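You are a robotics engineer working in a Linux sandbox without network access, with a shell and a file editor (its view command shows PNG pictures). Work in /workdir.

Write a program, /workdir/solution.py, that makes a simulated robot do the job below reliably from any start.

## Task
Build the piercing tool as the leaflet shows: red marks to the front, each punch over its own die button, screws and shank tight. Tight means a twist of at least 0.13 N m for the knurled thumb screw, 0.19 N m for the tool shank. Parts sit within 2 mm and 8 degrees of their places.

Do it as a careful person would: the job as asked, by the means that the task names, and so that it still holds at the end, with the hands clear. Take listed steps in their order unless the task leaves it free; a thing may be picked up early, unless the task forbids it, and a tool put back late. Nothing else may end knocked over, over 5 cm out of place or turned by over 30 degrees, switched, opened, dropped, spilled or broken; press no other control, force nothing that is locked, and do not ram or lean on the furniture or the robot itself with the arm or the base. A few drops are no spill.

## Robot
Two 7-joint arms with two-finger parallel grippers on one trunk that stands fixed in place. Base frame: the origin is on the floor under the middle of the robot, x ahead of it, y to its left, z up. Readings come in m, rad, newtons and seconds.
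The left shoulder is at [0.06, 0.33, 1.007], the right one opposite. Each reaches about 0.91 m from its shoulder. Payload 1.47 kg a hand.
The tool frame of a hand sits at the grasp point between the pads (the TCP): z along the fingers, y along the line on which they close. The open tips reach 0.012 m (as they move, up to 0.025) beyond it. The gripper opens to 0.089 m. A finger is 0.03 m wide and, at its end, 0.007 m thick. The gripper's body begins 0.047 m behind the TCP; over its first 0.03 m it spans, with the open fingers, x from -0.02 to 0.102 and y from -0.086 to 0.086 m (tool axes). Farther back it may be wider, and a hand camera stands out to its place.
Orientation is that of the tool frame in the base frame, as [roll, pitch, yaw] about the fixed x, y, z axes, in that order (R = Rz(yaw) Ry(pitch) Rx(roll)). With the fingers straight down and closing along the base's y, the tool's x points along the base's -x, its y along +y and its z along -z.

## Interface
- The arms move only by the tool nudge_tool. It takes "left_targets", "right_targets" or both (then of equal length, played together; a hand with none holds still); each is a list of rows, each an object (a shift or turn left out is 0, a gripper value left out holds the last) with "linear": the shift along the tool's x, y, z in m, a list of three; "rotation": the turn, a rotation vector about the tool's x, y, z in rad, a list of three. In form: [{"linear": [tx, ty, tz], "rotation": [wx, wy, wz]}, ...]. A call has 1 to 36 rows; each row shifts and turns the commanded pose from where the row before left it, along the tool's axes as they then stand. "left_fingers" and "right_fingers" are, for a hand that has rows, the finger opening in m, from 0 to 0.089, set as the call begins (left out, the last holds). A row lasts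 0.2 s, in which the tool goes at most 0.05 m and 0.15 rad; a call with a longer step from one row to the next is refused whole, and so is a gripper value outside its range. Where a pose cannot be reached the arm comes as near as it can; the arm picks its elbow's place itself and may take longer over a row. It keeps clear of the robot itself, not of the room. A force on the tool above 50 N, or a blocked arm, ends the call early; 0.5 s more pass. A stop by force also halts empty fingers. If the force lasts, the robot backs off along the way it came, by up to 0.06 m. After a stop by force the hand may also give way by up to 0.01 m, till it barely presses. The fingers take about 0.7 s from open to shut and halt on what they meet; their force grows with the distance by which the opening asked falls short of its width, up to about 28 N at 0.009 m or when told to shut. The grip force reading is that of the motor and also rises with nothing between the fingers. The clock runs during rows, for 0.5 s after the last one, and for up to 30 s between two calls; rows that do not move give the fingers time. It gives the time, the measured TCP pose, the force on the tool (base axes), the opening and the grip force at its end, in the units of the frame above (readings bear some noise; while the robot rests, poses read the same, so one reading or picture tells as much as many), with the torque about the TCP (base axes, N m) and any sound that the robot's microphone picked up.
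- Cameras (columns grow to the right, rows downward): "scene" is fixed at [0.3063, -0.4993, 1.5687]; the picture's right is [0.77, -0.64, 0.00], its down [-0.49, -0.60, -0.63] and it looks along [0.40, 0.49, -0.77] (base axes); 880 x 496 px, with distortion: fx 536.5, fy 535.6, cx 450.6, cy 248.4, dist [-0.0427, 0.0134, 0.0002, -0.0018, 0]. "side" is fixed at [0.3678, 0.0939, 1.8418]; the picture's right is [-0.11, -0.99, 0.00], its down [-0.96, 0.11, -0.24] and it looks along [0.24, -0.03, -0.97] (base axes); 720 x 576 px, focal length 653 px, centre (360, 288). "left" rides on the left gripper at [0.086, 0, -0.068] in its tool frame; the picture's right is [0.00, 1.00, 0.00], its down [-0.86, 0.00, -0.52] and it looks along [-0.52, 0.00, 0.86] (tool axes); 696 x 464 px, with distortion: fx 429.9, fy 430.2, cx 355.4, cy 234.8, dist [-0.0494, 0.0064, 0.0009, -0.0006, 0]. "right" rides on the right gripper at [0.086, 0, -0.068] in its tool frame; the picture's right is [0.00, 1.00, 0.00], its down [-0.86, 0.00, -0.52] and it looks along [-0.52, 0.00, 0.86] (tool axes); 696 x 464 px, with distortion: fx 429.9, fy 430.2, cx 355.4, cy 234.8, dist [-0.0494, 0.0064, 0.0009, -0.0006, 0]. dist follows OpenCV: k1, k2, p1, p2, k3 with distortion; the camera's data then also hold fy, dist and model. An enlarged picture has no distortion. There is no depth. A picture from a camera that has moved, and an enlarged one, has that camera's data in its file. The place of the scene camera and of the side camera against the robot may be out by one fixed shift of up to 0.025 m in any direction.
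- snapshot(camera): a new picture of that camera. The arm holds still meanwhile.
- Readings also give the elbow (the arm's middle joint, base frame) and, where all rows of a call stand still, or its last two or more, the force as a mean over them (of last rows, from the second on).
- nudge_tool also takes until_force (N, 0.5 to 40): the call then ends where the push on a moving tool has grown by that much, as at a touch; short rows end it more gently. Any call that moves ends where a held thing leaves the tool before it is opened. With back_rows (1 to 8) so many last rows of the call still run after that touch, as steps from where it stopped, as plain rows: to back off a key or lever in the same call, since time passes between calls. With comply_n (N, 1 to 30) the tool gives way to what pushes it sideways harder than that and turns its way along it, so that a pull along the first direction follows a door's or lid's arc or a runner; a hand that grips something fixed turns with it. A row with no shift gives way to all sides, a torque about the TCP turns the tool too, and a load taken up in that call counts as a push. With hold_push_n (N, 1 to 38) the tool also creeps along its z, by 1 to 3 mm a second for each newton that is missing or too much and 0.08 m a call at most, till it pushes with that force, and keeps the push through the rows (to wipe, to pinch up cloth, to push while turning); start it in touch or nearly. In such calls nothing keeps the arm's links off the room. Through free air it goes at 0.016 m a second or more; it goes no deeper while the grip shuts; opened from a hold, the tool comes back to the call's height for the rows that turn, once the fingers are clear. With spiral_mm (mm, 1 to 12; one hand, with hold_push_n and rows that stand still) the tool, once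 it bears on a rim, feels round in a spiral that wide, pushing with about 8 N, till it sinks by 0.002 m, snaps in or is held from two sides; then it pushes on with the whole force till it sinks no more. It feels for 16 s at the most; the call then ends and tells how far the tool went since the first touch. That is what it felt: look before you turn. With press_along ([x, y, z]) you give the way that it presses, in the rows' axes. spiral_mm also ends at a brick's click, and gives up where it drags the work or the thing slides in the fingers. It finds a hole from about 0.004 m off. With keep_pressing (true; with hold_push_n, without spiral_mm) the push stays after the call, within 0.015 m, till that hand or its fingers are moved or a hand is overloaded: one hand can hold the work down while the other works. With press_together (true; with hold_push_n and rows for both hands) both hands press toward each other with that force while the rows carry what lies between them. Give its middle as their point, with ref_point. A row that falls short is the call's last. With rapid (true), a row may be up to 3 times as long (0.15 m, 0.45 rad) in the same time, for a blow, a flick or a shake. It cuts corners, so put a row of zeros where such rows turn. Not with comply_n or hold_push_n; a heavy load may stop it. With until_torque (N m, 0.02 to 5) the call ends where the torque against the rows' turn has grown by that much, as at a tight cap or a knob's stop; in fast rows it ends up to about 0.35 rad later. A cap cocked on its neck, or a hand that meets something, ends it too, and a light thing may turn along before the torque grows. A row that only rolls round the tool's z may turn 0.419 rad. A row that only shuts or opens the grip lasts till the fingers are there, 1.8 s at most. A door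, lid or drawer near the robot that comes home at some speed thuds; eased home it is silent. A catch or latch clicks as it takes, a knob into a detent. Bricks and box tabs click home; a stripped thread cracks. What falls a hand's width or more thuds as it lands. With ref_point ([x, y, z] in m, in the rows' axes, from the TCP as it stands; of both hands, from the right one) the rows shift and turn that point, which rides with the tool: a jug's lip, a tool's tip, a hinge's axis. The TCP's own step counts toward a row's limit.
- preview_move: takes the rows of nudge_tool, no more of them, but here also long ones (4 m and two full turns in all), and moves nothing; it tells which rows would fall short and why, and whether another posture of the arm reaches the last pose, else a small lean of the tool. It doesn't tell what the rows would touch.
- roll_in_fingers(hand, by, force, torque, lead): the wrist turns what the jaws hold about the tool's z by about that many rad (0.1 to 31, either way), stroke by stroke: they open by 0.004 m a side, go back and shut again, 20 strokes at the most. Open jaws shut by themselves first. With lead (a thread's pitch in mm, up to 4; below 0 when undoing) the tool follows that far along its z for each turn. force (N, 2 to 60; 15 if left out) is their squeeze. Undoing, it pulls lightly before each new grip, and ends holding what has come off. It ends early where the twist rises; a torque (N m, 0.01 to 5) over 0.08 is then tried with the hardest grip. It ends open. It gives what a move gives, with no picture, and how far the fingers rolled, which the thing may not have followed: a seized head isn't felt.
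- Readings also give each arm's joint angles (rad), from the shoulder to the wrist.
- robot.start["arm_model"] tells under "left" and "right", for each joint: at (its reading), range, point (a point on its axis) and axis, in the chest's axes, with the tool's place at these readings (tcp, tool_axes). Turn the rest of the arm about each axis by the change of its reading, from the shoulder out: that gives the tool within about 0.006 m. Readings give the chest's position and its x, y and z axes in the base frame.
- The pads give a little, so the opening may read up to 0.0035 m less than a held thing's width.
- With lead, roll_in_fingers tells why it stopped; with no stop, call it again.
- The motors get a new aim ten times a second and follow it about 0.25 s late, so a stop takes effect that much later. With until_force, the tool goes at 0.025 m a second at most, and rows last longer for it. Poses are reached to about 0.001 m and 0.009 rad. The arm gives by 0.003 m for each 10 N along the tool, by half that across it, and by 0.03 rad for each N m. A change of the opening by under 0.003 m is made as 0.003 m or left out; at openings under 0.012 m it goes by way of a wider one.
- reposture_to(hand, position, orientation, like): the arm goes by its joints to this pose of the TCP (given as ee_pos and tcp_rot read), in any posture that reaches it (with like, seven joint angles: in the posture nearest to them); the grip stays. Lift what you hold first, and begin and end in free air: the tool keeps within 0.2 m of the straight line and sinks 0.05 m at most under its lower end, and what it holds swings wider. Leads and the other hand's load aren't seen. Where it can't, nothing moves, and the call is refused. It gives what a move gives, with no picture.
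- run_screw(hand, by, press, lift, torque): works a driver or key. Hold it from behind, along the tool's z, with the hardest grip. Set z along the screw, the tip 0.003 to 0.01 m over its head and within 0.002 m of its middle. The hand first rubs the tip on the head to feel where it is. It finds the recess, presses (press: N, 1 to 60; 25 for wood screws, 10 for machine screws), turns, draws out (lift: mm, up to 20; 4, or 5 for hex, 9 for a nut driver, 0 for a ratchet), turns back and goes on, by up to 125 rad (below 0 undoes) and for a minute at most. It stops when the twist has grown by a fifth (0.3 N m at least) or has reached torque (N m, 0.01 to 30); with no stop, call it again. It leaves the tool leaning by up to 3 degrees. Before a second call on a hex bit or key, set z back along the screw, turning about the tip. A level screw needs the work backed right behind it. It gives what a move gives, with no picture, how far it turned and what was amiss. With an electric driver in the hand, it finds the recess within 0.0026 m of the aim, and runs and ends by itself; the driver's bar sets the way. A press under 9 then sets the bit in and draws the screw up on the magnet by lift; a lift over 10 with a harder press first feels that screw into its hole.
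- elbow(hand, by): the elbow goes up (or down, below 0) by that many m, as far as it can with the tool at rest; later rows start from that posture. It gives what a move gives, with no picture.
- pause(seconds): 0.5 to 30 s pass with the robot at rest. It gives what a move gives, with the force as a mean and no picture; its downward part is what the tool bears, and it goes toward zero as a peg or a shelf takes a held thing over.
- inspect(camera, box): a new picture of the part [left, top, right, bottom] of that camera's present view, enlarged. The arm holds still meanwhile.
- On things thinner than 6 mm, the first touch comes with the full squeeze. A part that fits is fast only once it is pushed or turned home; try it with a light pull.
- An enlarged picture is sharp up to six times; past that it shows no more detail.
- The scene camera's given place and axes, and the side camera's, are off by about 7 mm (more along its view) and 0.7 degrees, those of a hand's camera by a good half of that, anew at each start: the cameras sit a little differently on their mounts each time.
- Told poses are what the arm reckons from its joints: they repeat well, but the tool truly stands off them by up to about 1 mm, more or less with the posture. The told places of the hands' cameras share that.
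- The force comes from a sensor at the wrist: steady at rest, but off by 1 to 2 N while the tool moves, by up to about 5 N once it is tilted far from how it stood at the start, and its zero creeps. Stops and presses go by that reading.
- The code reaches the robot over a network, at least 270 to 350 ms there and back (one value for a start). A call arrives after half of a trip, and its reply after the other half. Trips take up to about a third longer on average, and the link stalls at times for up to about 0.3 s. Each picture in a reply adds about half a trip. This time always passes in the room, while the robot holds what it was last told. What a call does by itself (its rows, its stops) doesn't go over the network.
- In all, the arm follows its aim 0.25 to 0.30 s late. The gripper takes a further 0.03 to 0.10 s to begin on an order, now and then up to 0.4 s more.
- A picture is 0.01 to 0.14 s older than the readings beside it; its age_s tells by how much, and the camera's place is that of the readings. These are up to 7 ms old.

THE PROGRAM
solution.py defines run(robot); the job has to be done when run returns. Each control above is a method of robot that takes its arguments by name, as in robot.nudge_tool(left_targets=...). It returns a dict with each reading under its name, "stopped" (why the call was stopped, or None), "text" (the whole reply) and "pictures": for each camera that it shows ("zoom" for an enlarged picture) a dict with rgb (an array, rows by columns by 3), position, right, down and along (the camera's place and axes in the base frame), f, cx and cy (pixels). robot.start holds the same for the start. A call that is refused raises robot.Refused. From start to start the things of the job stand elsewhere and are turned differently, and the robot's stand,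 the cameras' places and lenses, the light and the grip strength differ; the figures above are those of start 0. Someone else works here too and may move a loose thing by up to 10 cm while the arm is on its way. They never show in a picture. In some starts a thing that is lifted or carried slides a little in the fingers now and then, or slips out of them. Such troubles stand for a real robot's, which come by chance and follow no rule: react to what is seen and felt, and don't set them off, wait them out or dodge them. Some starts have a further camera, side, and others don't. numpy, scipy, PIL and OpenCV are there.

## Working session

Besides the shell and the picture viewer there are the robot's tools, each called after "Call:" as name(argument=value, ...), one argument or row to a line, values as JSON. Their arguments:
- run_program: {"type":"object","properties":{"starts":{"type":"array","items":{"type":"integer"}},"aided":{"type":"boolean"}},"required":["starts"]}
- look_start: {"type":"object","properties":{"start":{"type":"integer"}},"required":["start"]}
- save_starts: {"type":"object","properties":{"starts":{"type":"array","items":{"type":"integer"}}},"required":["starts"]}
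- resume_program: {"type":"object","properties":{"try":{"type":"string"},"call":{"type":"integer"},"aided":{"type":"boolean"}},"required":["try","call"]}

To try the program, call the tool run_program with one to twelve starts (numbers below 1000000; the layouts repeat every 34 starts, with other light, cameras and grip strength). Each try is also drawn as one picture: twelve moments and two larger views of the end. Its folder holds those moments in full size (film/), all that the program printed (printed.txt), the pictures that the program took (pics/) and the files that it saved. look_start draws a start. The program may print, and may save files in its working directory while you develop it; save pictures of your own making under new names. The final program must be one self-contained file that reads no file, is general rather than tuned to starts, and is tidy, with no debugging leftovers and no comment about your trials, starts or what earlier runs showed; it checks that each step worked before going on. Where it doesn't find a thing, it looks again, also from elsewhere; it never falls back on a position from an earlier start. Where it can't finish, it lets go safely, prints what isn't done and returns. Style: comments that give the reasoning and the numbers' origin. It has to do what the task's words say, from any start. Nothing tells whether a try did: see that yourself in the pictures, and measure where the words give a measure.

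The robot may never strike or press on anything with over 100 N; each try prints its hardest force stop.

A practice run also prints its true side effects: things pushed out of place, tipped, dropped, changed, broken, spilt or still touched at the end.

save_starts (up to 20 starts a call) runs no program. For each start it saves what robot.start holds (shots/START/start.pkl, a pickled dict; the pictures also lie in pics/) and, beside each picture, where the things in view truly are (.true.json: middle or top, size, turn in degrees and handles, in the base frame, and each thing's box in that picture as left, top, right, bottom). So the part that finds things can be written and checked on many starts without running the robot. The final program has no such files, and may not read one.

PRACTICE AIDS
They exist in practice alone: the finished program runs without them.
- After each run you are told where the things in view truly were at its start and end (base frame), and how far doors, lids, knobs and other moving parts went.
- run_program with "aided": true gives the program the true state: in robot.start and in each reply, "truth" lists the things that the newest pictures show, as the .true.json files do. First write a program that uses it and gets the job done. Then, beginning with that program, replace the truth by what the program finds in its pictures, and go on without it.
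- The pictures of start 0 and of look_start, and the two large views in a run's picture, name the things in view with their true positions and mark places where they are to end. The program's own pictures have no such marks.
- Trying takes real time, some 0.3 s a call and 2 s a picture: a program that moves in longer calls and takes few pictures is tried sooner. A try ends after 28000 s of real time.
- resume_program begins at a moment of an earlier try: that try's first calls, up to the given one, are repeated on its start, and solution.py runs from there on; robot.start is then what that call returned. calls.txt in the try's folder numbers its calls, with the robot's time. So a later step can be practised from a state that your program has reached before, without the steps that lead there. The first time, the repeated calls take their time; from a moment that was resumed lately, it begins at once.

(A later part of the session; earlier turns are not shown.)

```bash
cd /workdir; cat src/g_plans.py
```

```text
# ---------------------------------------------------------------- planning
# On each side, the fingers come down past a part with this much room, and let go by that much.
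ROOM, RELEASE = 4 * MM, 2.5 * MM
# The cost of a hand that clears its surroundings sideways by no more than so many mm.
TIGHTNESS = {7: 0, 4: 0.5, 2: 2, 1: 6}
# A part is set down on the way if that saves more than this.
DETOUR = 6
# How far a part may slide down in the fingers and still be held.
SLIDE = 20 * MM
# The turn that finishes a threaded part; no stroke is shorter.
LAST_STROKE = 45 * DEG
# For pushing: the shut hand, its fingertips, and the axes that it may have.
SHUT_HAND = hand_points(0)
FINGERTIPS = np.vstack([solid.surface(3 * MM) for solid in finger_solids(0)[:6]])
POKING = leaning(AZIMUTHS[::3, None], np.array([-35, -20, 0, 20, 35, 45, 53]) * DEG).reshape(-1, 3, 3)
# For getting at a fallen part: any axes, with the line on which the fingers close aslant if need be.
ATTITUDES = np.array([turn(heading * DEG * EZ) @ turn(slant * DEG * EX) @ leaning(0., lean * DEG) for heading, slant, lean
                      in product(range(0, 360, 12), (0, -11, 11, -22, 22), (-30, -15, 0, 10, 20, 30, 40, 50, 58))])

# tool: the hand's pose in the part's frame. drop: how far above the place the hand has to stop.
Carry = namedtuple('Carry', 'cost arm tool width place drop')
# The same, by a grip that is only good for laying the part down again.
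Fetch = namedtuple('Fetch', Carry._fields)
# way: the hand's shifts, step by step. end: where that should leave the part.
Push = namedtuple('Push', 'cost arm tool way end')
Stroke = namedtuple('Stroke', 'cost arm tool width angle')


def cheapest(plans):
    return min((plan for plan in plans if np.isfinite(plan.cost)), key=lambda plan: plan.cost, default=None)


def strain(arm, tools, rise=0.1):
    """The cost of tool poses for an arm's last joint, for its reach there and that much higher, and for the fence."""
    spare = np.minimum(arm.spare_reach(tools), arm.spare_reach(shifted(tools, EZ * rise)))
    twist, room = np.abs(arm.twist(tools)), arm.fence_room(tools)
    cost = (np.maximum(35 * MM - np.array([spare, room]), 0) ** 2).sum(0) / (14 * MM) ** 2 + (twist / (100 * DEG)) ** 4
    # What has been tried in vain is better done another way.
    for tried in arm.tried:
        cost = cost + 5 * ((np.linalg.norm(tools[..., :3, 3] - tried[:3, 3], axis=-1) < 15 * MM)
                           & (np.abs(tools[..., :3, :3] - tried[:3, :3]).max((-2, -1)) < 0.3))
    return np.where((spare > 4 * MM) & (room > 0) & (twist < 158 * DEG) & (tools[..., 2, 2] < -0.4), cost, np.inf)


def rising(tools):
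    """The way up, for each unit of height, that keeps the pads in their own planes and so clear of what they span."""
    across = tools[..., :3, 1]
    return (EZ - across[..., 2:] * across) / (1 - across[..., 2:] ** 2)


def crowding(relief, tools, points, allowed=0.0):
    """The cost of tool poses for want of room, and how far they must stay above their places."""
    costs, rises = np.full(len(tools), np.inf), np.zeros(len(tools))
    # A few of the points are enough to rule out most poses.
    left = np.flatnonzero(relief.rise(tools, points[::11], 1) <= allowed)
    for clearance, tightness in TIGHTNESS.items():
        rise = np.maximum(relief.rise(tools[left], points, clearance) + 0.9 * MM, 0)
        cost = np.where(rise <= allowed, tightness + rise / (6 * MM), np.inf)
        better = cost < costs[left]
        costs[left[better]], rises[left[better]] = cost[better], rise[better]
        left = left[costs[left] > tightness]
    return costs, rises


class Planner:
    """Ways to move one part, with all else as it stands.

    Costs come as arrays by arm, azimuth and grip. held: the grip that a hand has on it now.
    choice: the grips to choose from, in place of the part's own.
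    """

    def __init__(self, arms, scene, part, held=None, choice=None):
        self.arms, self.scene, self.part, self.relief = arms, scene, part, scene.relief(part)
        self.held, self.upright = held, tilt_of(part.frame) < 30 * DEG
        tools, widths, costs = zip(*choice or part.grips + part.side_grips * (not self.upright) + [held] * bool(held))
        self.tools = pose(axes=turn(np.outer(AZIMUTHS, EZ)))[:, None] @ np.array(tools)
        self.widths, self.costs = np.array(widths), np.transpose(costs)
        # Turning a part that fits several ways round is stepping through the azimuths. A punch
        # or a plate is kept the way round that it came, as long as that is known.
        price = 4 if (part.is_punch or part.is_plate) and not part.fallen else 0.2
        self.steps = {step: price * (step > 0) for step in range(0, ROUND, ROUND // part.turns)}

    def holding(self, frame, room=ROOM, drop=0.0, rise=None, every=1):
        """For the part at that pose: the costs of every so many grips, and how far it must stay above."""
        tools, suited = frame @ self.tools, np.isfinite(self.costs) & (np.arange(len(self.widths)) % every == 0)
        costs, rises = np.full((2,) + suited.shape, np.inf), np.zeros(suited.shape)
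        # Unless told otherwise, it has to be lifted over the pillars.
        rise = rise or self.scene.base.frame[2, 3] + (PILLAR_HEIGHT + 12) * MM + SLIDE - frame[2, 3]
        costs[:, suited] = [strain(arm, tools[suited], rise) for arm in self.arms]
        for width in np.unique(self.widths[np.isfinite(costs).any((0, 1))]):
            chosen = np.isfinite(costs).any(0) & (self.widths == width)
            crowded, rises[chosen] = crowding(self.relief, tools[chosen], hand_points(width, width + 2 * room), drop)
            costs[:, chosen] += crowded
        return costs, rises

    def any_turn(self, putting):
        return np.min([np.roll(putting, -step, 1) + price for step, price in self.steps.items()], 0)

    def carry(self, taking, place, putting, rises):
        """The best single grip, given the costs at both ends."""
        plans = []
        for step, price in self.steps.items():
            total = self.costs + taking + np.roll(putting, -step, 1) + price
            arm, row, column = np.unravel_index(total.argmin(), total.shape)
            turned = place._replace(frame=place.frame @ at_mm(yaw=AZIMUTHS[step]))
            plans.append(Carry(total.min(), self.arms[arm], self.tools[row, column], self.widths[column],
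                               turned, rises[(row + step) % ROUND, column]))
        return min(plans, key=lambda plan: plan.cost)

    def next_move(self, regrip=False):
        """The plan for the part's next move. regrip: the grip that it is held by will not do for the seat."""
        seat = self.scene.seat_of(self.part)
        seating, rises = self.holding(seat.frame, RELEASE, seat.drop)
        # A punch is best let go with its tip in the stripper, which it enters by 7 mm; else it may hit the rim.
        seating += 3 * (rises > 6.5 * MM) * self.part.is_punch
        if self.held:
            taking = np.full(seating.shape, np.inf)
            taking[[bool(arm.load) for arm in self.arms], 0, -1] = 0
            seating[..., -1] += np.inf if regrip else 0
        else:
            taking = self.holding(self.part.frame)[0]
        plans = [self.carry(taking, seat, seating + (0 if self.is_read(self.part.frame) else np.inf), rises)]
        # No detour can do better than the cheapest grips at both ends.
        if plans[0].cost < min((self.costs + seating).min() + taking.min(), seating.min() + 3) + DETOUR:
            return plans[0]
        places = list(self.resting_places())
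        stops = [self.holding(place.frame, ROOM, place.drop) for place in places]
        # What is still to come after each stop, by way of two more stops at the most.
        rest = [DETOUR + np.where(rises > 0, np.inf, self.costs + costs + self.any_turn(seating)).min()
                if self.is_read(place.frame) else np.inf for place, (costs, rises) in zip(places, stops)]
        for _ in range(2):
            onward = np.min([self.any_turn(costs) + cost for (costs, _), cost in zip(stops, rest)], 0)
            rest = [min(cost, DETOUR + np.where(rises > 0, np.inf, self.costs + costs + onward).min())
                    for (costs, rises), cost in zip(stops, rest)]
        plans += [self.carry(taking, place, costs + min(cost, 100 if self.held else np.inf), rises)
                  for place, (costs, rises), cost in zip(places, stops, rest)]
        # A plate is pushed first, and a small part fetched into the open, if it is hard to take where it is.
        at_once = 2 * (self.costs + taking).min() if cheapest(plans) else np.inf
        if not self.held and at_once > 2.5 * DETOUR:
            plans = ([push for push in self.first_pushes() if push.cost < at_once] or plans if self.part.is_plate
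                     else plans + list(self.fetches(places, np.array(rest))))
        if cheapest(plans) is None:
            raise Trouble('no hand can get at it')
        return cheapest(plans)

    def is_read(self, frame):
        """Only a button's top shows well how it is turned, so it is stood up and looked at before it is put in."""
        return not self.part.shape.lines or tilt_of(frame) < 30 * DEG

    def resting_places(self):
        """Places to leave the part for a new grip: upright, and if need be on its side or as it lies."""
        part, postures = self.part, []
        # Turning a button over puts a corner of the pads under it; being squat, it bears a short drop.
        drop = 7 * MM * bool(part.shape.lines and not self.upright)
        if part.stands:
            yield from self.free_spots(pose(), np.arange(0, 360 / part.turns, 15 if part.is_plate else 30), drop)
        else:
            yield self.scene.tray_place(part)
        if not part.is_plate:
            postures = [] if self.upright else [part.grounded(part.frame[:3, :3])]
            if abs(part.frame[2, 2]) > 0.3 and (postures or self.held):
                postures += [part.posture(part.lies, roll) for roll in (90, 270)[:1 + bool(part.shape.lines)]]
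        for posture in postures:
            yield from self.free_spots(posture, range(0, 360, 30), 4 * MM + drop)

    def free_spots(self, posture, yaws, drop):
        """Free, level places near the robot, on the table or for a plate on rails: a few for each yaw."""
        scene, part = self.scene, self.part
        supports = [scene.rack, scene.things['stand']] * part.is_plate
        support = Relief([solid for thing in supports for solid in thing.solids], scene.table)
        others = scene.relief(part, *supports)
        points = np.unique(carry(posture, part.shape.skin) * [1, 1, 0], axis=0)
        # A part that can roll is left well inside the table's edge.
        front, left = scene.base.frame[:2, 3] + [(10 if part.is_plate else 65) * MM - FRONT_EDGE, FENCE - 30 * MM]
        spots = np.array(list(product(np.arange(front, front + 0.2, 0.01), np.arange(left - 0.9, left, 0.01), [0])))
        for yaw in np.multiply(yaws, DEG):
            places = pose(spots, turn(yaw * EZ))
            corners = spots[:, None] + carry(at_mm(yaw=yaw) @ posture, part.shape.hull)
            places = places[(corners[..., 0].min(1) > front) & (corners[..., 1].max(1) < left)]
            places = places[others.rise(places, points, 12 if part.is_plate else 35) < scene.table + MM]
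            # It lies firmly if each of its outer quarters is borne at the same height.
            places[:, 2, 3] = support.rise(places, points, 4)
            for signs in product((-1, 1), repeat=2):
                quarter = (points[:, :2] * signs > 0.3 * points[:, :2].max(0)).all(1)
                places = places[support.rise(places, points[quarter], 0) > -MM] if part.is_plate else places
            # The nearest ones for the left arm, for both, and for the right.
            for y in (0.35, 0.2, 0.05, -0.25):
                if len(places):
                    place = places[np.linalg.norm(places[:, :2, 3] - [0.2, y], axis=1).argmin()]
                    places = places[np.linalg.norm(places[:, :3, 3] - place[:3, 3], axis=1) > 0.05]
                    yield Place(place @ posture, None, 0.0, drop)

    def pinches(self):
        """The best few ways to get hold of a small part at all: anywhere along it, askew or by its ends."""
        part, axis = self.part, self.part.frame[:3, 2]
        skin = carry(part.frame, np.vstack([solid.surface(4 * MM) for solid in part.shape.solids]))
        axes = ATTITUDES[np.isfinite([strain(arm, pose(part.middle, ATTITUDES)) for arm in self.arms]).any(0)]
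        ups = rising(axes)
        # The part as each hand has it, at the end of its way down and before.
        passing = np.hstack([(skin - part.middle - height * ups[:, None]) @ axes for height in (0, 7 * MM, 16 * MM)])
        # Askew, the pads have to turn it before they hold it.
        skew = np.arcsin(np.abs(axes[:, :, 1] @ axis))
        awkward = 3 * np.sin(2 * skew) ** 2 + skew + 6 * axes[:, 2, 1] ** 2 + 0.5 * (axes[:, 2, 0] < 0)
        found = []
        # A point of its axis is to lie within the pads, by a margin from their ends and from their sides.
        for along, margin, aside in product(np.array([-4, 0, 4] if part.shape.lines else [-19, -10, 0, 10, 19]) * MM,
                                            np.array([1.7, 2.6, 4, 6.5]) * MM, (-1, -0.5, 0, 0.5, 1)):
            point = along * axis @ axes
            x, z = point[:, 0] - aside * (15 * MM - margin), point[:, 2] + margin
            within = (np.abs(passing[..., 0] - x[:, None]) < 18 * MM) & (passing[..., 2] < z[:, None] + 3 * MM)
            low, high = (pick(passing[..., 1], axis=1, where=within, initial=limit)
                         for pick, limit in ((np.min, 1), (np.max, -1)))
            widths = np.clip(np.ceil((high - low) / (2 * MM) - 1.2) * 2 * MM, 6 * MM, 0.1)
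            places = np.stack([x, (low + high) / 2, z - tip_reach(widths)], 1)
            off_balance = abs(along - (skin.mean(0) - part.middle) @ axis)
            found.append((pose(part.middle + (axes @ places[..., None])[..., 0], axes), widths,
                          awkward + 8 * MM / margin + (off_balance / (18 * MM)) ** 2))
        tools, widths, costs = map(np.concatenate, zip(*found))
        costs = costs + np.array([strain(arm, tools) for arm in self.arms]) + np.where(widths < 0.075, 0, np.inf)
        for width in np.unique(widths[np.isfinite(costs).any(0)]):
            # The fingers reach farther as they close on a part that turns between them.
            points = hand_points(width + 2 * ROOM, width, min(width, 2 * part.shape.solids[0].half[0]))
            for height in (0, 25 * MM):
                chosen = np.isfinite(costs).any(0) & (widths == width)
                at = shifted(tools[chosen], height * rising(tools[chosen]))
                costs[:, chosen] += crowding(self.relief, at, points)[0] / (1 + 3 * (height > 0))
        best = np.column_stack(np.unravel_index(costs.argsort(None)[:30], costs.shape))
        return [(costs[arm, index], self.arms[arm], inverse(part.frame) @ tools[index], widths[index])
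                for arm, index in best if np.isfinite(costs[arm, index])]

    def fetches(self, places, rest):
        """Ways to bring a small part to one of these places, from each of which so much is still to do."""
        frames = np.array([place.frame for place in places])
        # Such a grip is too unsure to stand it up by; it is laid down as it lies, or else on its side.
        turning = np.where(frames[:, 2, :3] @ self.part.frame[2, :3] > 0.99, 0, np.where(abs(frames[:, 2, 2]) < 0.3, 5, np.inf))
        rest = rest + np.where([place.guide is None for place in places], turning, np.inf)
        for cost, arm, tool, width in self.pinches():
            crowded, rises = crowding(self.relief, frames @ tool, hand_points(width + 2 * ROOM), 4 * MM)
            costs = cost + strain(arm, frames @ tool) + crowded + rest
            yield Fetch(costs.min(), arm, tool, width, places[costs.argmin()], rises[costs.argmin()])

    def pokes(self, frame, point, ahead):
        """The few best ways to stand the shut fingertips just outside a plate's side, at that point of its top edge."""
        tips = FINGERTIPS @ np.swapaxes(POKING, 1, 2)
        tools = []
        for height in (self.scene.table + 3 * MM, point[2] - 4.5 * MM):
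            rise = height - tips[..., 2].min(1)
            lead = np.where(tips[..., 2] + rise[:, None] < point[2] + 2 * MM, tips @ ahead, -np.inf).argmax(1)
            place = point - 5 * MM * ahead - tips[np.arange(len(tips)), lead]
            tools.append(pose(np.c_[place[:, :2], rise], POKING))
        tools = np.concatenate(tools)
        # A low, upright finger pushes best.
        costs = (np.array([strain(arm, tools) for arm in self.arms]) + 3 + 2 * tools[:, 2, 2]
                 + 2 * (np.arange(len(tools)) >= len(POKING)) + (tools[:, 2, 0] < 0))
        chosen = np.isfinite(costs).any(0)
        around = Relief([solid.moved(frame) for solid in self.part.shape.solids], 0.0)
        costs[:, chosen] += np.maximum(*[crowding(relief, tools[chosen], SHUT_HAND)[0] for relief in (self.relief, around)])
        best = np.column_stack(np.unravel_index(costs.argsort(None)[:4], costs.shape))
        return [(costs[arm, tool], self.arms[arm], tools[tool]) for arm, tool in best if np.isfinite(costs[arm, tool])]

    def pushes(self, frame):
        """Ways to slide a plate from that pose, with the shut fingertips against one of its sides.

        Friction under it resists turning as if it acted at about 0.7 of the way to the
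        corners. So a push at a point of the plate moves it along an arc.
        """
        body, table = self.part.shape.solids[0], self.scene.table
        points, floor = body.surface(6 * MM), on_floor(frame, table)
        sunk = max(self.relief.rise(frame, points, 0), 0)
        limits = self.scene.base.frame[:2, 3] + [-0.17, FENCE - 60 * MM]
        for heading, share in product(np.arange(4) * 90 * DEG, (-0.75, -0.4, 0, 0.4, 0.75)):
            ahead, aside = turn(heading * EZ)[:, :2].T
            contact = (share * aside - ahead + 2 * EZ) * body.half
            pokes = self.pokes(frame, carry(frame, contact), floor[:3, :3] @ ahead)
            for force in [ahead + slant * aside for slant in (-0.25, 0, 0.25) if pokes]:
                spin = np.cross(contact, force)[2] / (0.7 * np.hypot(*body.half[:2])) ** 2
                scale = 10 * MM / np.linalg.norm(force + spin * np.cross(EZ, contact))
                step, frames = floor @ pose(scale * force, turn(scale * spin * EZ)) @ inverse(floor), [frame]
                while len(frames) < 14 and abs(len(frames) * scale * spin) < 70 * DEG:
                    moved = step @ frames[-1]
                    # A leaning plate rides up on what it leans on; any higher step stops it.
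                    rise = self.relief.rise(moved, points, 1) - sunk
                    if rise > 4.5 * MM or moved[0, 3] < limits[0] or moved[1, 3] > max(limits[1], frame[1, 3]):
                        break
                    frames.append(shifted(moved, EZ * max(rise, 0)))
                way = np.array([carry(moved, contact) - carry(frame, contact) for moved in frames]) * [1, 1, 0]
                way[1:] += 5 * MM * floor[:3, :3] @ ahead
                costs = []
                for cost, arm, tool in pokes:
                    hands = pose(tool[:3, 3] + way, tool[:3, :3])
                    costs.append(cost + np.maximum.accumulate(
                        strain(arm, hands) + crowding(self.relief, hands, SHUT_HAND)[0]))
                for count in range(2, len(frames), 2):
                    cost, (_, arm, tool) = min(zip(np.array(costs)[:, count], pokes), key=lambda pair: pair[0])
                    # Pushed off what it leans on, it falls flat.
                    flat = on_floor(frames[count], table)
                    end = flat if self.relief.rise(flat, points, 0) < MM else frames[count]
                    # Riding up on the rack may drag that along.
                    cost = DETOUR + cost / 2 + 0.2 * count + (frames[count] - frame)[2, 3] / (2 * MM)
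                    if np.isfinite(cost):
                        yield Push(cost, arm, inverse(frame) @ tool, way[:count + 1], end)

    def first_pushes(self):
        """Pushes that leave the plate where it can be taken, at once or after two more at the most."""
        grips = self.tools[np.isfinite(self.costs)][::5]

        def promise(chain):
            tools = chain[2] @ grips
            return chain[0] - 100 * max(np.minimum(arm.spare_reach(tools), arm.fence_room(tools)).max()
                                        for arm in self.arms)
        # A chain is its cost, its first push and the pose that it ends at; of those that end alike, one is kept.
        chains, seen = [(0, None, self.part.frame)], set()
        for _ in range(3):
            longer = sorted(((cost + push.cost, first or push, push.end) for cost, first, frame in chains
                             for push in self.pushes(frame)), key=lambda chain: -chain[0])
            cells = {tuple(np.rint([*chain[2][:2, 3] / (15 * MM), yaw_of(chain[2]) / (10 * DEG)])): chain
                     for chain in longer}
            chains = [chain for cell, chain in cells.items() if cell not in seen]
            seen.update(cells)
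            plans = [first._replace(cost=DETOUR + cost + 2 * (self.costs + self.holding(frame, every=5)[0]).min())
                     for cost, first, frame in chains]
            if cheapest(plans):
                break
            chains = sorted(chains, key=promise)[:20]
        return plans

    def touch(self):
        """The arm, and its pose in the part's frame, that stand the shut fingertips' edge on the part's top."""
        axes = leaning(AZIMUTHS[3:16, None], np.arange(20, 55, 5) * DEG)
        tools = pose(2 * self.part.shape.middle * EZ - axes @ [-15.5 * MM, 0, tip_reach(0) + 0.5 * MM], axes)
        poses = shifted(self.part.frame @ tools, EZ * 3 * MM).reshape(-1, 4, 4)
        # A hand that is there already is preferred. It needs room to turn a step either way.
        costs = [strain(arm, poses) + 3 * arm.parked + np.linalg.norm((poses - arm.aim)[:, :3, :3], axis=(1, 2))
                 for arm in self.arms] + crowding(self.relief, poses, SHUT_HAND)[0]
        costs = ndimage.maximum_filter1d(costs.reshape((2,) + axes.shape[:2]), 3, axis=1)
        arm, row, column = np.unravel_index(costs.argmin(), costs.shape)
        if np.isinf(costs.min()):
            raise Trouble('no hand has room to press it')
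        return self.arms[arm], tools[row, column]

    def stroke(self, seat, shortest, longest=np.pi):
        """The best way to turn a part clockwise by an angle between these, right down in its seat."""
        steps = np.flatnonzero(AZIMUTHS < longest + DEG)
        costs = 0.5 * self.costs + self.holding(seat, rise=35 * MM)[0]
        # A stroke is as good as the worst of its poses, and short ones cost time.
        total = np.maximum.accumulate([np.roll(costs, step, 1) for step in steps])[1:]
        total += 12 / AZIMUTHS[steps[1:], None, None, None]
        total[AZIMUTHS[steps[1:]] < shortest - DEG] = np.inf
        step, arm, row, column = np.unravel_index(total.argmin(), total.shape)
        if np.isinf(total.min()):
            raise Trouble('no hand has room to turn it')
        return Stroke(total.min(), self.arms[arm], self.tools[row, column], self.widths[column], AZIMUTHS[step + 1])
```

```bash
cd /workdir; sed -n 1,420p src/h_job.py
```

```text
# ---------------------------------------------------------------- the job
# Spots on the table (m, ahead and left of the base) from whose pictures each arm maps its side.
MAP_SPOTS = {'left': [(-0.07, 0.35), (0.11, 0.35), (0.13, 0.07), (-0.08, 0.07)],
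             'right': [(-0.07, -0.27), (0.11, -0.23), (0, -0.05)]}


def centred(in_hand, shape):
    """A part's pose in the hand once the pads have closed: between them, and upright to their line."""
    up, middle = in_hand[:3, 2], carry(in_hand, shape.middle)
    in_hand = turned_about(in_hand, middle, np.cross(up, unit(up * [1, 0, 1])))
    return shifted(in_hand, -EY * in_hand[1, 3])


def swing(part, stroke, start, end, pace=1.0):
    """Tool poses about a part's axis between two angles, clockwise from the start of a stroke."""
    angles = start + (end - start) * np.r_[eased(abs(end - start) / 0.145 / pace), 1]
    return [part.frame @ at_mm(yaw=-angle) @ stroke.tool for angle in angles]


class Job:
    def __init__(self, robot):
        self.robot, self.scene = robot, Scene()
        self.arms = self.right, self.left = Arm(robot, 'right'), Arm(robot, 'left')
        # arm: the one at work. held: the part that it holds, and in_hand: that part's pose in its tool frame.
        self.arm, self.held, self.in_hand = self.right, None, None
        # How much has gone wrong with the present part.
        self.troubles = 0
        # Whether any plate has had to be pushed.
        self.pushed = False

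    # ---- getting about

    def other(self, arm):
        return self.right if arm is self.left else self.left

    def hand_and_load(self, *gaps, slide=0.0):
        points = [hand_points(*gaps)]
        if self.held:
            points += [carry(self.in_hand, self.held.shape.skin - EZ * share * slide) for share in (0, 1)]
        return np.vstack(points)

    def travel(self, arm, goal, fingers=None):
        """Take a hand, and what it holds, over everything to a safe height above goal."""
        other, parking = self.other(arm), goal is arm.park
        if not other.parked and not parking:
            self.travel(other, other.park)
        # There is room under a load for it to slide down in the fingers.
        points = self.hand_and_load(arm.gap, fingers or arm.gap, slide=SLIDE)
        skyline, self.arm = self.scene.skyline(self.held), arm
        rise = max(0, skyline.rise(goal, points, 12) + 12 * MM)
        goal = shifted(goal, EZ * rise)
        arm.tidy()
        path = arm.route(goal, skyline, points, rise)
        if path is None:
            # Sort the arm's posture out where there is room to swing, and set out from there.
            note('no route', arm.joints, fs(goal))
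            roomy = pose([0.55, 0.22 * arm.side, 1.02], arm.aim[:3, :3])
            if not arm.parked:
                arm.follow(arm.route(roomy, skyline, points) or arm.path_over(roomy, skyline, points))
            with suppress(self.robot.Refused):
                arm.straighten()
            path = arm.route(goal, skyline, points, rise)
            if path is None:
                raise Trouble(f'the {arm.name} hand has no way to get there')
        arm.parked = False
        # A small error in the aim's turn grows with the way, so a second move may be needed.
        if not arm.follow(path, fingers=fingers) and apart(arm.tool, goal)[0] > (20 if parking else 2) * MM:
            arm.move(goal)
        if arm.stopped or apart(arm.tool, goal)[0] > (20 if parking else 4) * MM:
            raise Trouble(f'the {arm.name} hand did not get where it should ({arm.stopped})')
        arm.parked = parking

    def withdraw(self, arm, clear_of):
        """Draw an empty hand up along its pads, that far, and on till it is above everything."""
        clear = shifted(arm.aim, rising(arm.tool) * clear_of)
        high = shifted(clear, EZ * max(0, self.scene.skyline().rise(clear, hand_points(OPEN), 12) + 5 * MM))
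        arm.follow(arm.path(arm.aim, clear, 0.5) + arm.path(clear, high) + [high])

    def view_from(self, arm, target, distance, swing=0, lean=31):
        """Point an empty hand's camera at target, or as near to it as the fence and the reach allow."""
        target = np.minimum(target, [np.inf, arm.fence - BULGE - 5 * MM, np.inf])
        for lean in range(lean, 80, 3):
            goal = arm.viewpoint(target, distance, swing * DEG, lean * DEG)
            if arm.spare_reach(goal) > 20 * MM:
                break
        self.travel(arm, goal, OPEN)

    # ---- taking stock

    def overlook(self, arm, spot):
        target = np.r_[spot, self.scene.table]
        self.view_from(arm, target, 0.38, -arm.bearing(target) / DEG, 38 if spot[0] > 0.75 else 31)
        return arm.look()

    def survey(self):
        """Map the table with both hand cameras, and find out on the way just how these are mounted."""
        scene, maps, bases = self.scene, [], []
        for arm in self.arms:
            arm.straighten()
        # The base comes first, for it tells where the table lies.
        if not any(scene.find_base([shift_to_pads(self.overlook(self.right, (0.7, y)))])
                   for y in (0.03, 0.17, -0.11, 0.1, -0.25)):
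            raise Trouble('the base was not found')
        for arm in self.arms:
            arm.fence = scene.base.frame[1, 3] + FENCE
            wide = [shift_to_pads(self.overlook(arm, scene.base.frame[:2, 3] + spot)) for spot in MAP_SPOTS[arm.name]]
            close = []
            for x, y, swing, lean in ((60, 0, 35, 31), (0, 25, 0, 55), (-60, 0, -30, 31), (0, -35, 0, 12)):
                target = carry(scene.base.frame, np.array([x * arm.side, y, 0]) * MM)
                self.view_from(arm, target, 0.27, swing * arm.side, lean)
                close.append(arm.look())
            arm.trim(wide + close)
            scene.base.frame = calibrate(close + wide[-1:], scene.base.frame)
            maps.append(wide)
            bases.append(scene.base.frame)
        # Stretched out, the arms disagree about places by some mm; both are made to go by the mean.
        scene.base.frame = changed(bases[0], difference(*bases) / 2)
        for arm, base, wide in zip(self.arms, bases, maps):
            arm.align((scene.base.frame - base)[:3, 3], wide)
        scene.table, views = scene.base.frame[2, 3] - BASE_HEIGHT * MM, maps[0] + maps[1]
        scene.find_plates(views)
        scene.find_rack(views)
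        scene.rack.seat = scene.rack.frame
        scene.find_tray(views)
        scene.find_fixtures(views)

    def map_plates(self):
        """Map the left side anew: a pushed plate may have dragged the rack along, and that other plates."""
        views = [self.overlook(self.left, self.scene.base.frame[:2, 3] + spot) for spot in MAP_SPOTS['left']]
        self.scene.find_plates(views)
        self.scene.find_rack(views)
        note('mapped', ds(self.scene.rack.seat, self.scene.rack.frame), *[fs(part.frame) for part in self.scene.parts if part.is_plate and not part.seated], view=views[1], shape=RACK, frame=self.scene.rack.frame)

    def nearer_arm(self, spot):
        return min(self.arms, key=lambda arm: np.linalg.norm(spot[:2] - arm.shoulder[:2]) - 0.04 * (arm is self.arm))

    def find(self, part):
        """Look for a part: first where it was last known to be, then farther and farther from there."""
        scene, best = self.scene, Match(0.4, None)
        last = (scene.base if part.frame is None else part).middle[:2]
        spots = scene.base.frame[:2, 3] + (MAP_SPOTS['left'] + MAP_SPOTS['right'] + [(-0.12, 0.42), (-0.12, -0.42)])
        for count, spot in enumerate([last] + sorted(spots, key=lambda spot: np.linalg.norm(spot - last))):
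            for suspect in self.scan(part, spot):
                with suppress(Trouble):
                    best = max(best, self.make_sure(part, suspect), key=lambda match: match.score)
                if best.score > 0.65:
                    break
            # The longer the search, the less is asked of a find.
            if best.frame is not None and best.score > 0.55 - 0.02 * count:
                break
        if best.frame is None:
            part.frame = None
            raise Trouble('it was not found')
        frame = best.frame if part.is_plate else scene.settled(part, best.frame)
        if part.is_plate and part.turns == 2 and part.frame is not None and apart(frame, part.frame)[1] > 90 * DEG:
            # It looks the same both ways round, and has more likely turned by the lesser angle.
            frame = frame @ at_mm(yaw=np.pi)
        note('found', round(best.score, 2), fs(frame))
        part.on_tray = part.on_tray and part.frame is not None and apart(frame, part.frame)[0] < 4 * MM
        part.fallen |= tilt_of(frame) > 30 * DEG
        part.frame = frame

    def scan(self, part, spot):
        """Look down on a spot, and enlarge what may be the part. Returns the two likeliest poses at the most."""
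        scene, arm, closer = self.scene, self.nearer_arm(spot), []
        self.view_from(arm, np.r_[spot, scene.table], 0.33)
        view = arm.look()
        note('wide', spot, view=view)
        if part.on_tray:
            scene.find_tray([view])
        for suspect in islice(scene.suspects(view, part), 6):
            zoom = arm.look(carry(suspect, part.shape.hull), 25 * MM)
            closer.append(scene.identify([zoom], part, suspect))
            note('suspect', round(closer[-1][0], 2), fs(closer[-1][1]), view=zoom, shape=part.shape, frame=closer[-1][1], hidden=scene.screens(part))
            if closer[-1].score > 0.78:
                break
        return [frame for score, frame in sorted(closer, key=lambda match: -match.score)[:2] if score > 0.42]

    def make_sure(self, part, suspect):
        """Look at a suspect closely from three places, to tell which way up and round it lies."""
        middle, views = carry(suspect, part.shape.middle), []
        arm = self.nearer_arm(middle)
        for aside, lean in ((-0.06, 31), (0.06, 31), (0, 55)):
            self.view_from(arm, middle + aside * EY, 0.25 if part.is_plate else 0.2, 0, lean)
            views.append(arm.look(carry(suspect, part.shape.hull), 18 * MM))
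        match = self.scene.identify(views, part, suspect)
        if 0.2 < match.score < 0.72 and not part.is_plate:
            match = max(match, self.scene.identify_leaning(views, part, match.frame), key=lambda found: found.score)
        for view in views: note('sure', round(match.score, 2), fs(match.frame), view=view, shape=part.shape, frame=match.frame, hidden=self.scene.screens(part))
        # A button scores about 0.1 more than the shiny pins, and so do the empty seats that look like it.
        return match._replace(score=match.score - 0.12 * bool(part.shape.lines))

    # ---- taking a part

    def rise_over(self, part, tool, gap):
        """How far a hand must rise from that pose to be well clear of the part."""
        top = carry(part.frame, part.shape.hull)[:, 2].max()
        return max(top - carry(tool, hand_points(gap))[:, 2].min(), 0) + 12 * MM

    def sight(self, part, arm, slack):
        """Measure a part that should be where it was last seen, to within slack."""
        hidden = self.scene.screens(part)
        view = arm.look(carry(part.frame, part.shape.hull), 12 * MM)
        doubt = (3 * MM,) * 3 + (2 * DEG,) * 3 if part.is_plate else (
            3 * MM, 3 * MM, 0.7 * MM, 0.3 * DEG, 0.3 * DEG, 2 * DEG)
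        doubt = spread_about(part.frame, part.shape.middle, doubt)
        frame = fit([view], part.shape, part.frame, SEARCH[2:] + (0.2,), doubt, hidden).frame
        score = likeness([view], part.shape, frame, hidden, 0.1)
        note('seen', ds(part.frame, frame), round(score, 2), view=view, shape=part.shape, frame=frame, hidden=hidden)
        # A part in plain view scores 0.7 to 0.9. After a search it is known to be there, however it is lit.
        if score < (0.25 if self.troubles else 0.45) or apart(part.frame, frame)[0] > slack:
            raise Trouble('it is not where it was')
        part.frame = frame

    def reach_for(self, part, arm, tool, gap):
        """Bring the open hand to that pose in the part's frame, with two looks on the way down."""
        self.travel(arm, part.frame @ tool, OPEN)
        self.sight(part, arm, 8 * MM)
        goal = part.frame @ tool
        rise = rising(goal) * self.rise_over(part, goal, gap)
        arm.set_fingers(gap)
        arm.move(shifted(goal, rise), 0.6)
        self.sight(part, arm, 5 * MM)
        goal = part.frame @ tool
        near = shifted(goal, 0.8 * rise)
        if arm.follow([near] + arm.path(near, goal) + [goal], until_force=8) and apart(arm.tool, goal)[0] > 3 * MM:
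            raise Trouble('something is in the way of the fingers')
        note('down', ds(goal, arm.tool), arm.force, arm.stopped and arm.stopped[:20])

    def grasp(self, part, plan):
        """Close the fingers on a part. Returns its pose in the tool's frame."""
        arm, askew = plan.arm, isinstance(plan, Fetch)
        # What lies is taken with the tips right down on the ground, which the plan clears by about 1 mm.
        sink = part.frame[2, :3] * 1.2 * MM * (tilt_of(part.frame) > 30 * DEG)
        arm.tried.append(part.frame @ plan.tool)
        self.reach_for(part, arm, shifted(plan.tool, -sink), plan.width + 2 * ROOM)
        in_hand = inverse(arm.tool) @ part.frame
        arm.set_fingers(0)
        note('shut', arm.force, arm.gap)
        if not (3 * MM < arm.gap < plan.width + 6 * MM if askew else abs(arm.gap - plan.width) < 2.5 * MM):
            part.ghosts += [part.middle] * (arm.gap < 3 * MM)
            raise Trouble('the fingers did not close on it as they should')
        return in_hand if askew else centred(in_hand, part.shape)

    def take(self, part, plan):
        self.in_hand = self.grasp(part, plan)
        plan.arm.load, self.held, part.on_tray = plan.arm.gap, part, False
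        if plan.arm.lift(25 * MM, until_force=25):
            raise Trouble('it is caught on something')

    def let_go(self, arm, frame, gap):
        """Open the fingers to that gap, leaving the part at frame, and draw the hand up."""
        part = self.held
        arm.load, self.held, part.frame = None, None, frame
        # Openings under 12 mm would go by way of a wider one.
        arm.set_fingers(max(gap, 13 * MM))
        self.withdraw(arm, self.rise_over(part, arm.tool, gap))

    def measure_held(self, arm, view):
        """Find the held part in a picture. It may have slid down between the pads, or swung about them."""
        part, hidden = self.held, self.scene.screens(self.held)
        was = view.tool @ self.in_hand
        pinch = carry(view.tool, EZ * (tip_reach(arm.gap) - 4 * MM))
        doubt = spread_in(self.in_hand, (1 * MM, 0.5 * MM, 1 * MM, 0.3 * DEG, 2 * DEG, 0.5 * DEG))

        def merit(found):
            """A change has to show plainly, all the more if it is not straight down."""
            shift = carry(found.frame, part.shape.middle) - carry(was, part.shape.middle)
            changed_ = np.linalg.norm(shift) > 1.7 * MM or apart(was, found.frame)[1] > 3 * DEG
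            return found.support - 0.07 * changed_ - min(40 * np.hypot(*shift[:2]), 0.1)
        starts = [(slide, 0, SEARCH[4:]) for slide in np.arange(0, SLIDE + 3 * MM, 3 * MM)]
        starts += product((0, 6 * MM, 12 * MM), np.array([0, -7, 7, -15, 15]) * DEG, [SEARCH[1:]])
        starts = [(shifted(turned_about(was, pinch, swing * view.tool[:3, 1]), -EZ * slide), blurs)
                  for slide, swing, blurs in starts]
        if part.is_plate and arm.gap < 15 * MM:
            # Held by its stud, the punch holder may also roll between the pads.
            doubt[5, 5] += (2 * DEG) ** 2
            starts += [(was @ at_mm(yaw=yaw * DEG), SEARCH[1:]) for yaw in (-4, 4, -8, 8, -13, 13)]
        found = max((fit([view], part.shape, start, blurs + (0.2,), doubt, hidden) for start, blurs in starts), key=merit)
        note('held', ds(was, found.frame), round(found.support, 2), view=view, shape=part.shape, frame=found.frame, hidden=hidden)
        if found.support < 0.3:
            raise Trouble('it cannot be made out between the fingers')
        part.frame, self.in_hand = found.frame, inverse(view.tool) @ found.frame

    # ---- moving it to a better place

    def set_down(self, part, plan):
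        arm, place = plan.arm, plan.place.frame
        self.travel(arm, place @ inverse(self.in_hand))
        if not isinstance(plan, Fetch):
            with suppress(Trouble):
                self.measure_held(arm, arm.look(carry(arm.tool @ self.in_hand, part.shape.hull), 25 * MM))
        goal = place @ inverse(self.in_hand)
        arm.move(shifted(goal, EZ * 30 * MM), 0.6)
        end = plan.drop if plan.drop > 0.5 * MM else -5 * MM
        heights = [*np.arange(26, 8, -4) * MM, *np.arange(8 * MM, end, -MM), end, end]
        arm.follow([shifted(goal, EZ * height) for height in heights], until_force=10)
        rest = arm.tool @ self.in_hand
        note('set down', ds(place, rest), arm.force, arm.stopped and arm.stopped[:20])
        self.let_go(arm, shifted(rest, EZ * (place[2, 3] - rest[2, 3])), plan.width + 2 * ROOM)
        if rest[2, 3] > place[2, 3] + plan.drop + 4 * MM:
            raise Trouble('it came to rest on something')
        if part.fallen:
            self.find(part)

    def push(self, part, plan):
        arm = plan.arm
        self.reach_for(part, arm, plan.tool, 0)
        path = [shifted(arm.aim, shift) for shift in plan.way[1:]]
        arm.follow(path + path[-1:], until_force=25)
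        note('pushed', arm.force, arm.stopped)
        part.frame, self.pushed = plan.end, True
        # Back off before rising, so that the tips do not lift its edge.
        arm.move(shifted(arm.aim, 3 * MM * unit(plan.way[-2] - plan.way[-1])), until_force=10)
        self.withdraw(arm, 30 * MM)
        self.map_plates()
        self.find(part)

    def put_rack_back(self):
        """Slide the empty rack back by one of its rails, if it is more than halfway to being out of place."""
        rack = self.scene.rack
        for self.troubles in range(1, 5):
            self.map_plates()
            if np.all(apart(rack.frame, rack.seat) < (25 * MM, 15 * DEG)):
                return
            with suppress(Trouble, self.robot.Refused):
                planner = Planner(self.arms, self.scene, rack)
                plan = planner.carry(planner.holding(rack.frame)[0], Place(rack.seat, None, 0, 0),
                                     *planner.holding(rack.seat))
                note('rack', desc(plan, rack))
                if np.isfinite(plan.cost):
                    self.slide(rack, plan)
        raise Trouble('the rack is not back in its place')

    def slide(self, part, plan):
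        arm, gap = plan.arm, plan.width + 2 * ROOM
        try:
            self.grasp(part, plan)
            way = plan.place.frame @ inverse(on_floor(part.frame, plan.place.frame[2, 3]))
            arm.move(way @ arm.aim, 0.3, until_force=15)
            note('slid', arm.force, arm.stopped)
        finally:
            arm.set_fingers(gap)
            self.withdraw(arm, 30 * MM)

    # ---- putting it in

    def look_across(self, arm):
        """Measure a long part's swing with the other hand's camera, as the hand that holds it sees it end on."""
        part, other = self.held, self.other(arm)
        hidden = self.scene.screens(part) + [solid.moved(arm.tool) for solid in finger_solids(arm.gap) + HAND_BODY]
        points, goals = carry(part.frame, part.shape.skin), []
        # Of two places, the one is taken from which the pillars and the fingers hide less of it.
        for bearing in np.array([120, 145]) * DEG * other.side:
            spot = np.minimum(part.middle + 0.38 * turn(bearing * EZ)[:, 0], [np.inf, other.fence - 0.27, np.inf])
            way = part.middle - spot
            goal = pose([*spot[:2], 1.0], leaning(0.7 * np.arctan2(way[1], way[0]), 70 * DEG))
            if other.rehearse(other.path(other.aim, goal) + [goal] + other.path(goal, other.park)):
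                eye = (goal @ other.mount)[:3, 3]
                goals.append((np.any([solid.hides(eye, points, 2 * MM) for solid in hidden], 0).sum(), goal))
        if not goals:
            return
        other.move(min(goals, key=lambda pair: pair[0])[1])
        view = other.look(carry(part.frame, part.shape.hull), 15 * MM)
        other.move(other.park)
        top = carry(part.frame, 2 * part.shape.middle)
        doubt = spread_about(self.in_hand, 2 * part.shape.middle, (2 * MM,) * 3 + (0.2 * DEG, 4 * DEG, 0.2 * DEG))
        found = max((fit([view], part.shape, turned_about(part.frame, top, swing * DEG * arm.tool[:3, 1]),
                         SEARCH[2:] + (0.2,), doubt, hidden) for swing in range(-15, 16, 3)), key=lambda found: found.support)
        note('across', ds(part.frame, found.frame), round(found.support, 2), round(found.surplus), view=view, shape=part.shape, frame=found.frame, hidden=hidden)
        if found.surplus > 12:
            # The arms disagree about places, so only the swing is taken over.
            swing = turn_vector(found.frame[:3, :3] @ part.frame[:3, :3].T) @ arm.tool[:3, 1]
            part.frame = turned_about(part.frame, top, swing * arm.tool[:3, 1])
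            self.in_hand = inverse(arm.tool) @ part.frame

    def line_up(self, part, plan, doubtful=False):
        """Measure the held part and its guide in one picture; returns where its place then is."""
        arm, (goal, guide, entry, _) = plan.arm, plan.place
        mouth = carry(shifted(goal, EZ * entry), part.shape.hull * [1, 1, 0])
        view = arm.look(np.vstack([carry(arm.tool @ self.in_hand, part.shape.hull), mouth]),
                        (50 if part.is_plate else 22) * MM)
        self.measure_held(arm, view)
        if doubtful and not (part.is_plate or part.shape.lines):
            self.look_across(arm)
        if np.any(apart(self.in_hand, inverse(plan.tool)) > (4 * MM, 5 * DEG)):
            raise Trouble('it has moved in the fingers')
        # What this picture does not tell is left as the arm has seen it before.
        doubt = (1 * MM, 1 * MM, 0.5 * MM, 1e-4, 1e-4, 0.3 * DEG)
        found = fit_around(view, guide.shape, guide.frame @ arm.offsets.setdefault(guide.name, pose()),
                           doubt, self.scene.solids(guide))
        if found.support > 0.4:
            arm.offsets[guide.name] = inverse(guide.frame) @ found.frame
        note('guide', ds(guide.frame, found.frame), round(found.support, 2), view=view, shape=guide.shape, frame=found.frame, hidden=self.scene.solids(guide))
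        return guide.frame @ arm.offsets[guide.name] @ inverse(guide.frame) @ goal

    def insert(self, part, plan):
        arm, entry, relief = plan.arm, plan.place.entry, self.scene.relief(part)

        def height():
            return (arm.tool @ self.in_hand)[2, 3] - goal[2, 3]

        def miss():
            return np.hypot(*(carry(arm.tool @ self.in_hand, part.leading) - carry(goal, part.leading))[:, :2].T).max()

        def hover():
            arm.settle(shifted(goal, EZ * (entry + 3 * MM)) @ inverse(self.in_hand), carry(self.in_hand, part.leading),
                       0.3 * MM, lambda aside: relief.rise(aside, self.hand_and_load(arm.gap), 2) < 0)

        def lower():
            """Slowly where it may meet something: at the mouth and at the bottom. Returns how far it swerved."""
            end, heights, above = plan.drop if plan.drop > 0.5 * MM else -2 * MM, [height()], arm.tool
            while heights[-1] > end:
                slow = heights[-1] > entry - 3 * MM or heights[-1] < end + 6 * MM
                heights.append(max(end, heights[-1] - (1.3 if slow else 4) * MM))
            arm.follow([shifted(arm.aim, EZ * (h - heights[0])) for h in heights[1:] + [end]], until_force=12)
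            note('went to', ds(goal, arm.tool @ self.in_hand), arm.force, arm.stopped and arm.stopped[:20])
            return np.hypot(*(arm.tool - above)[:2, 3])
```

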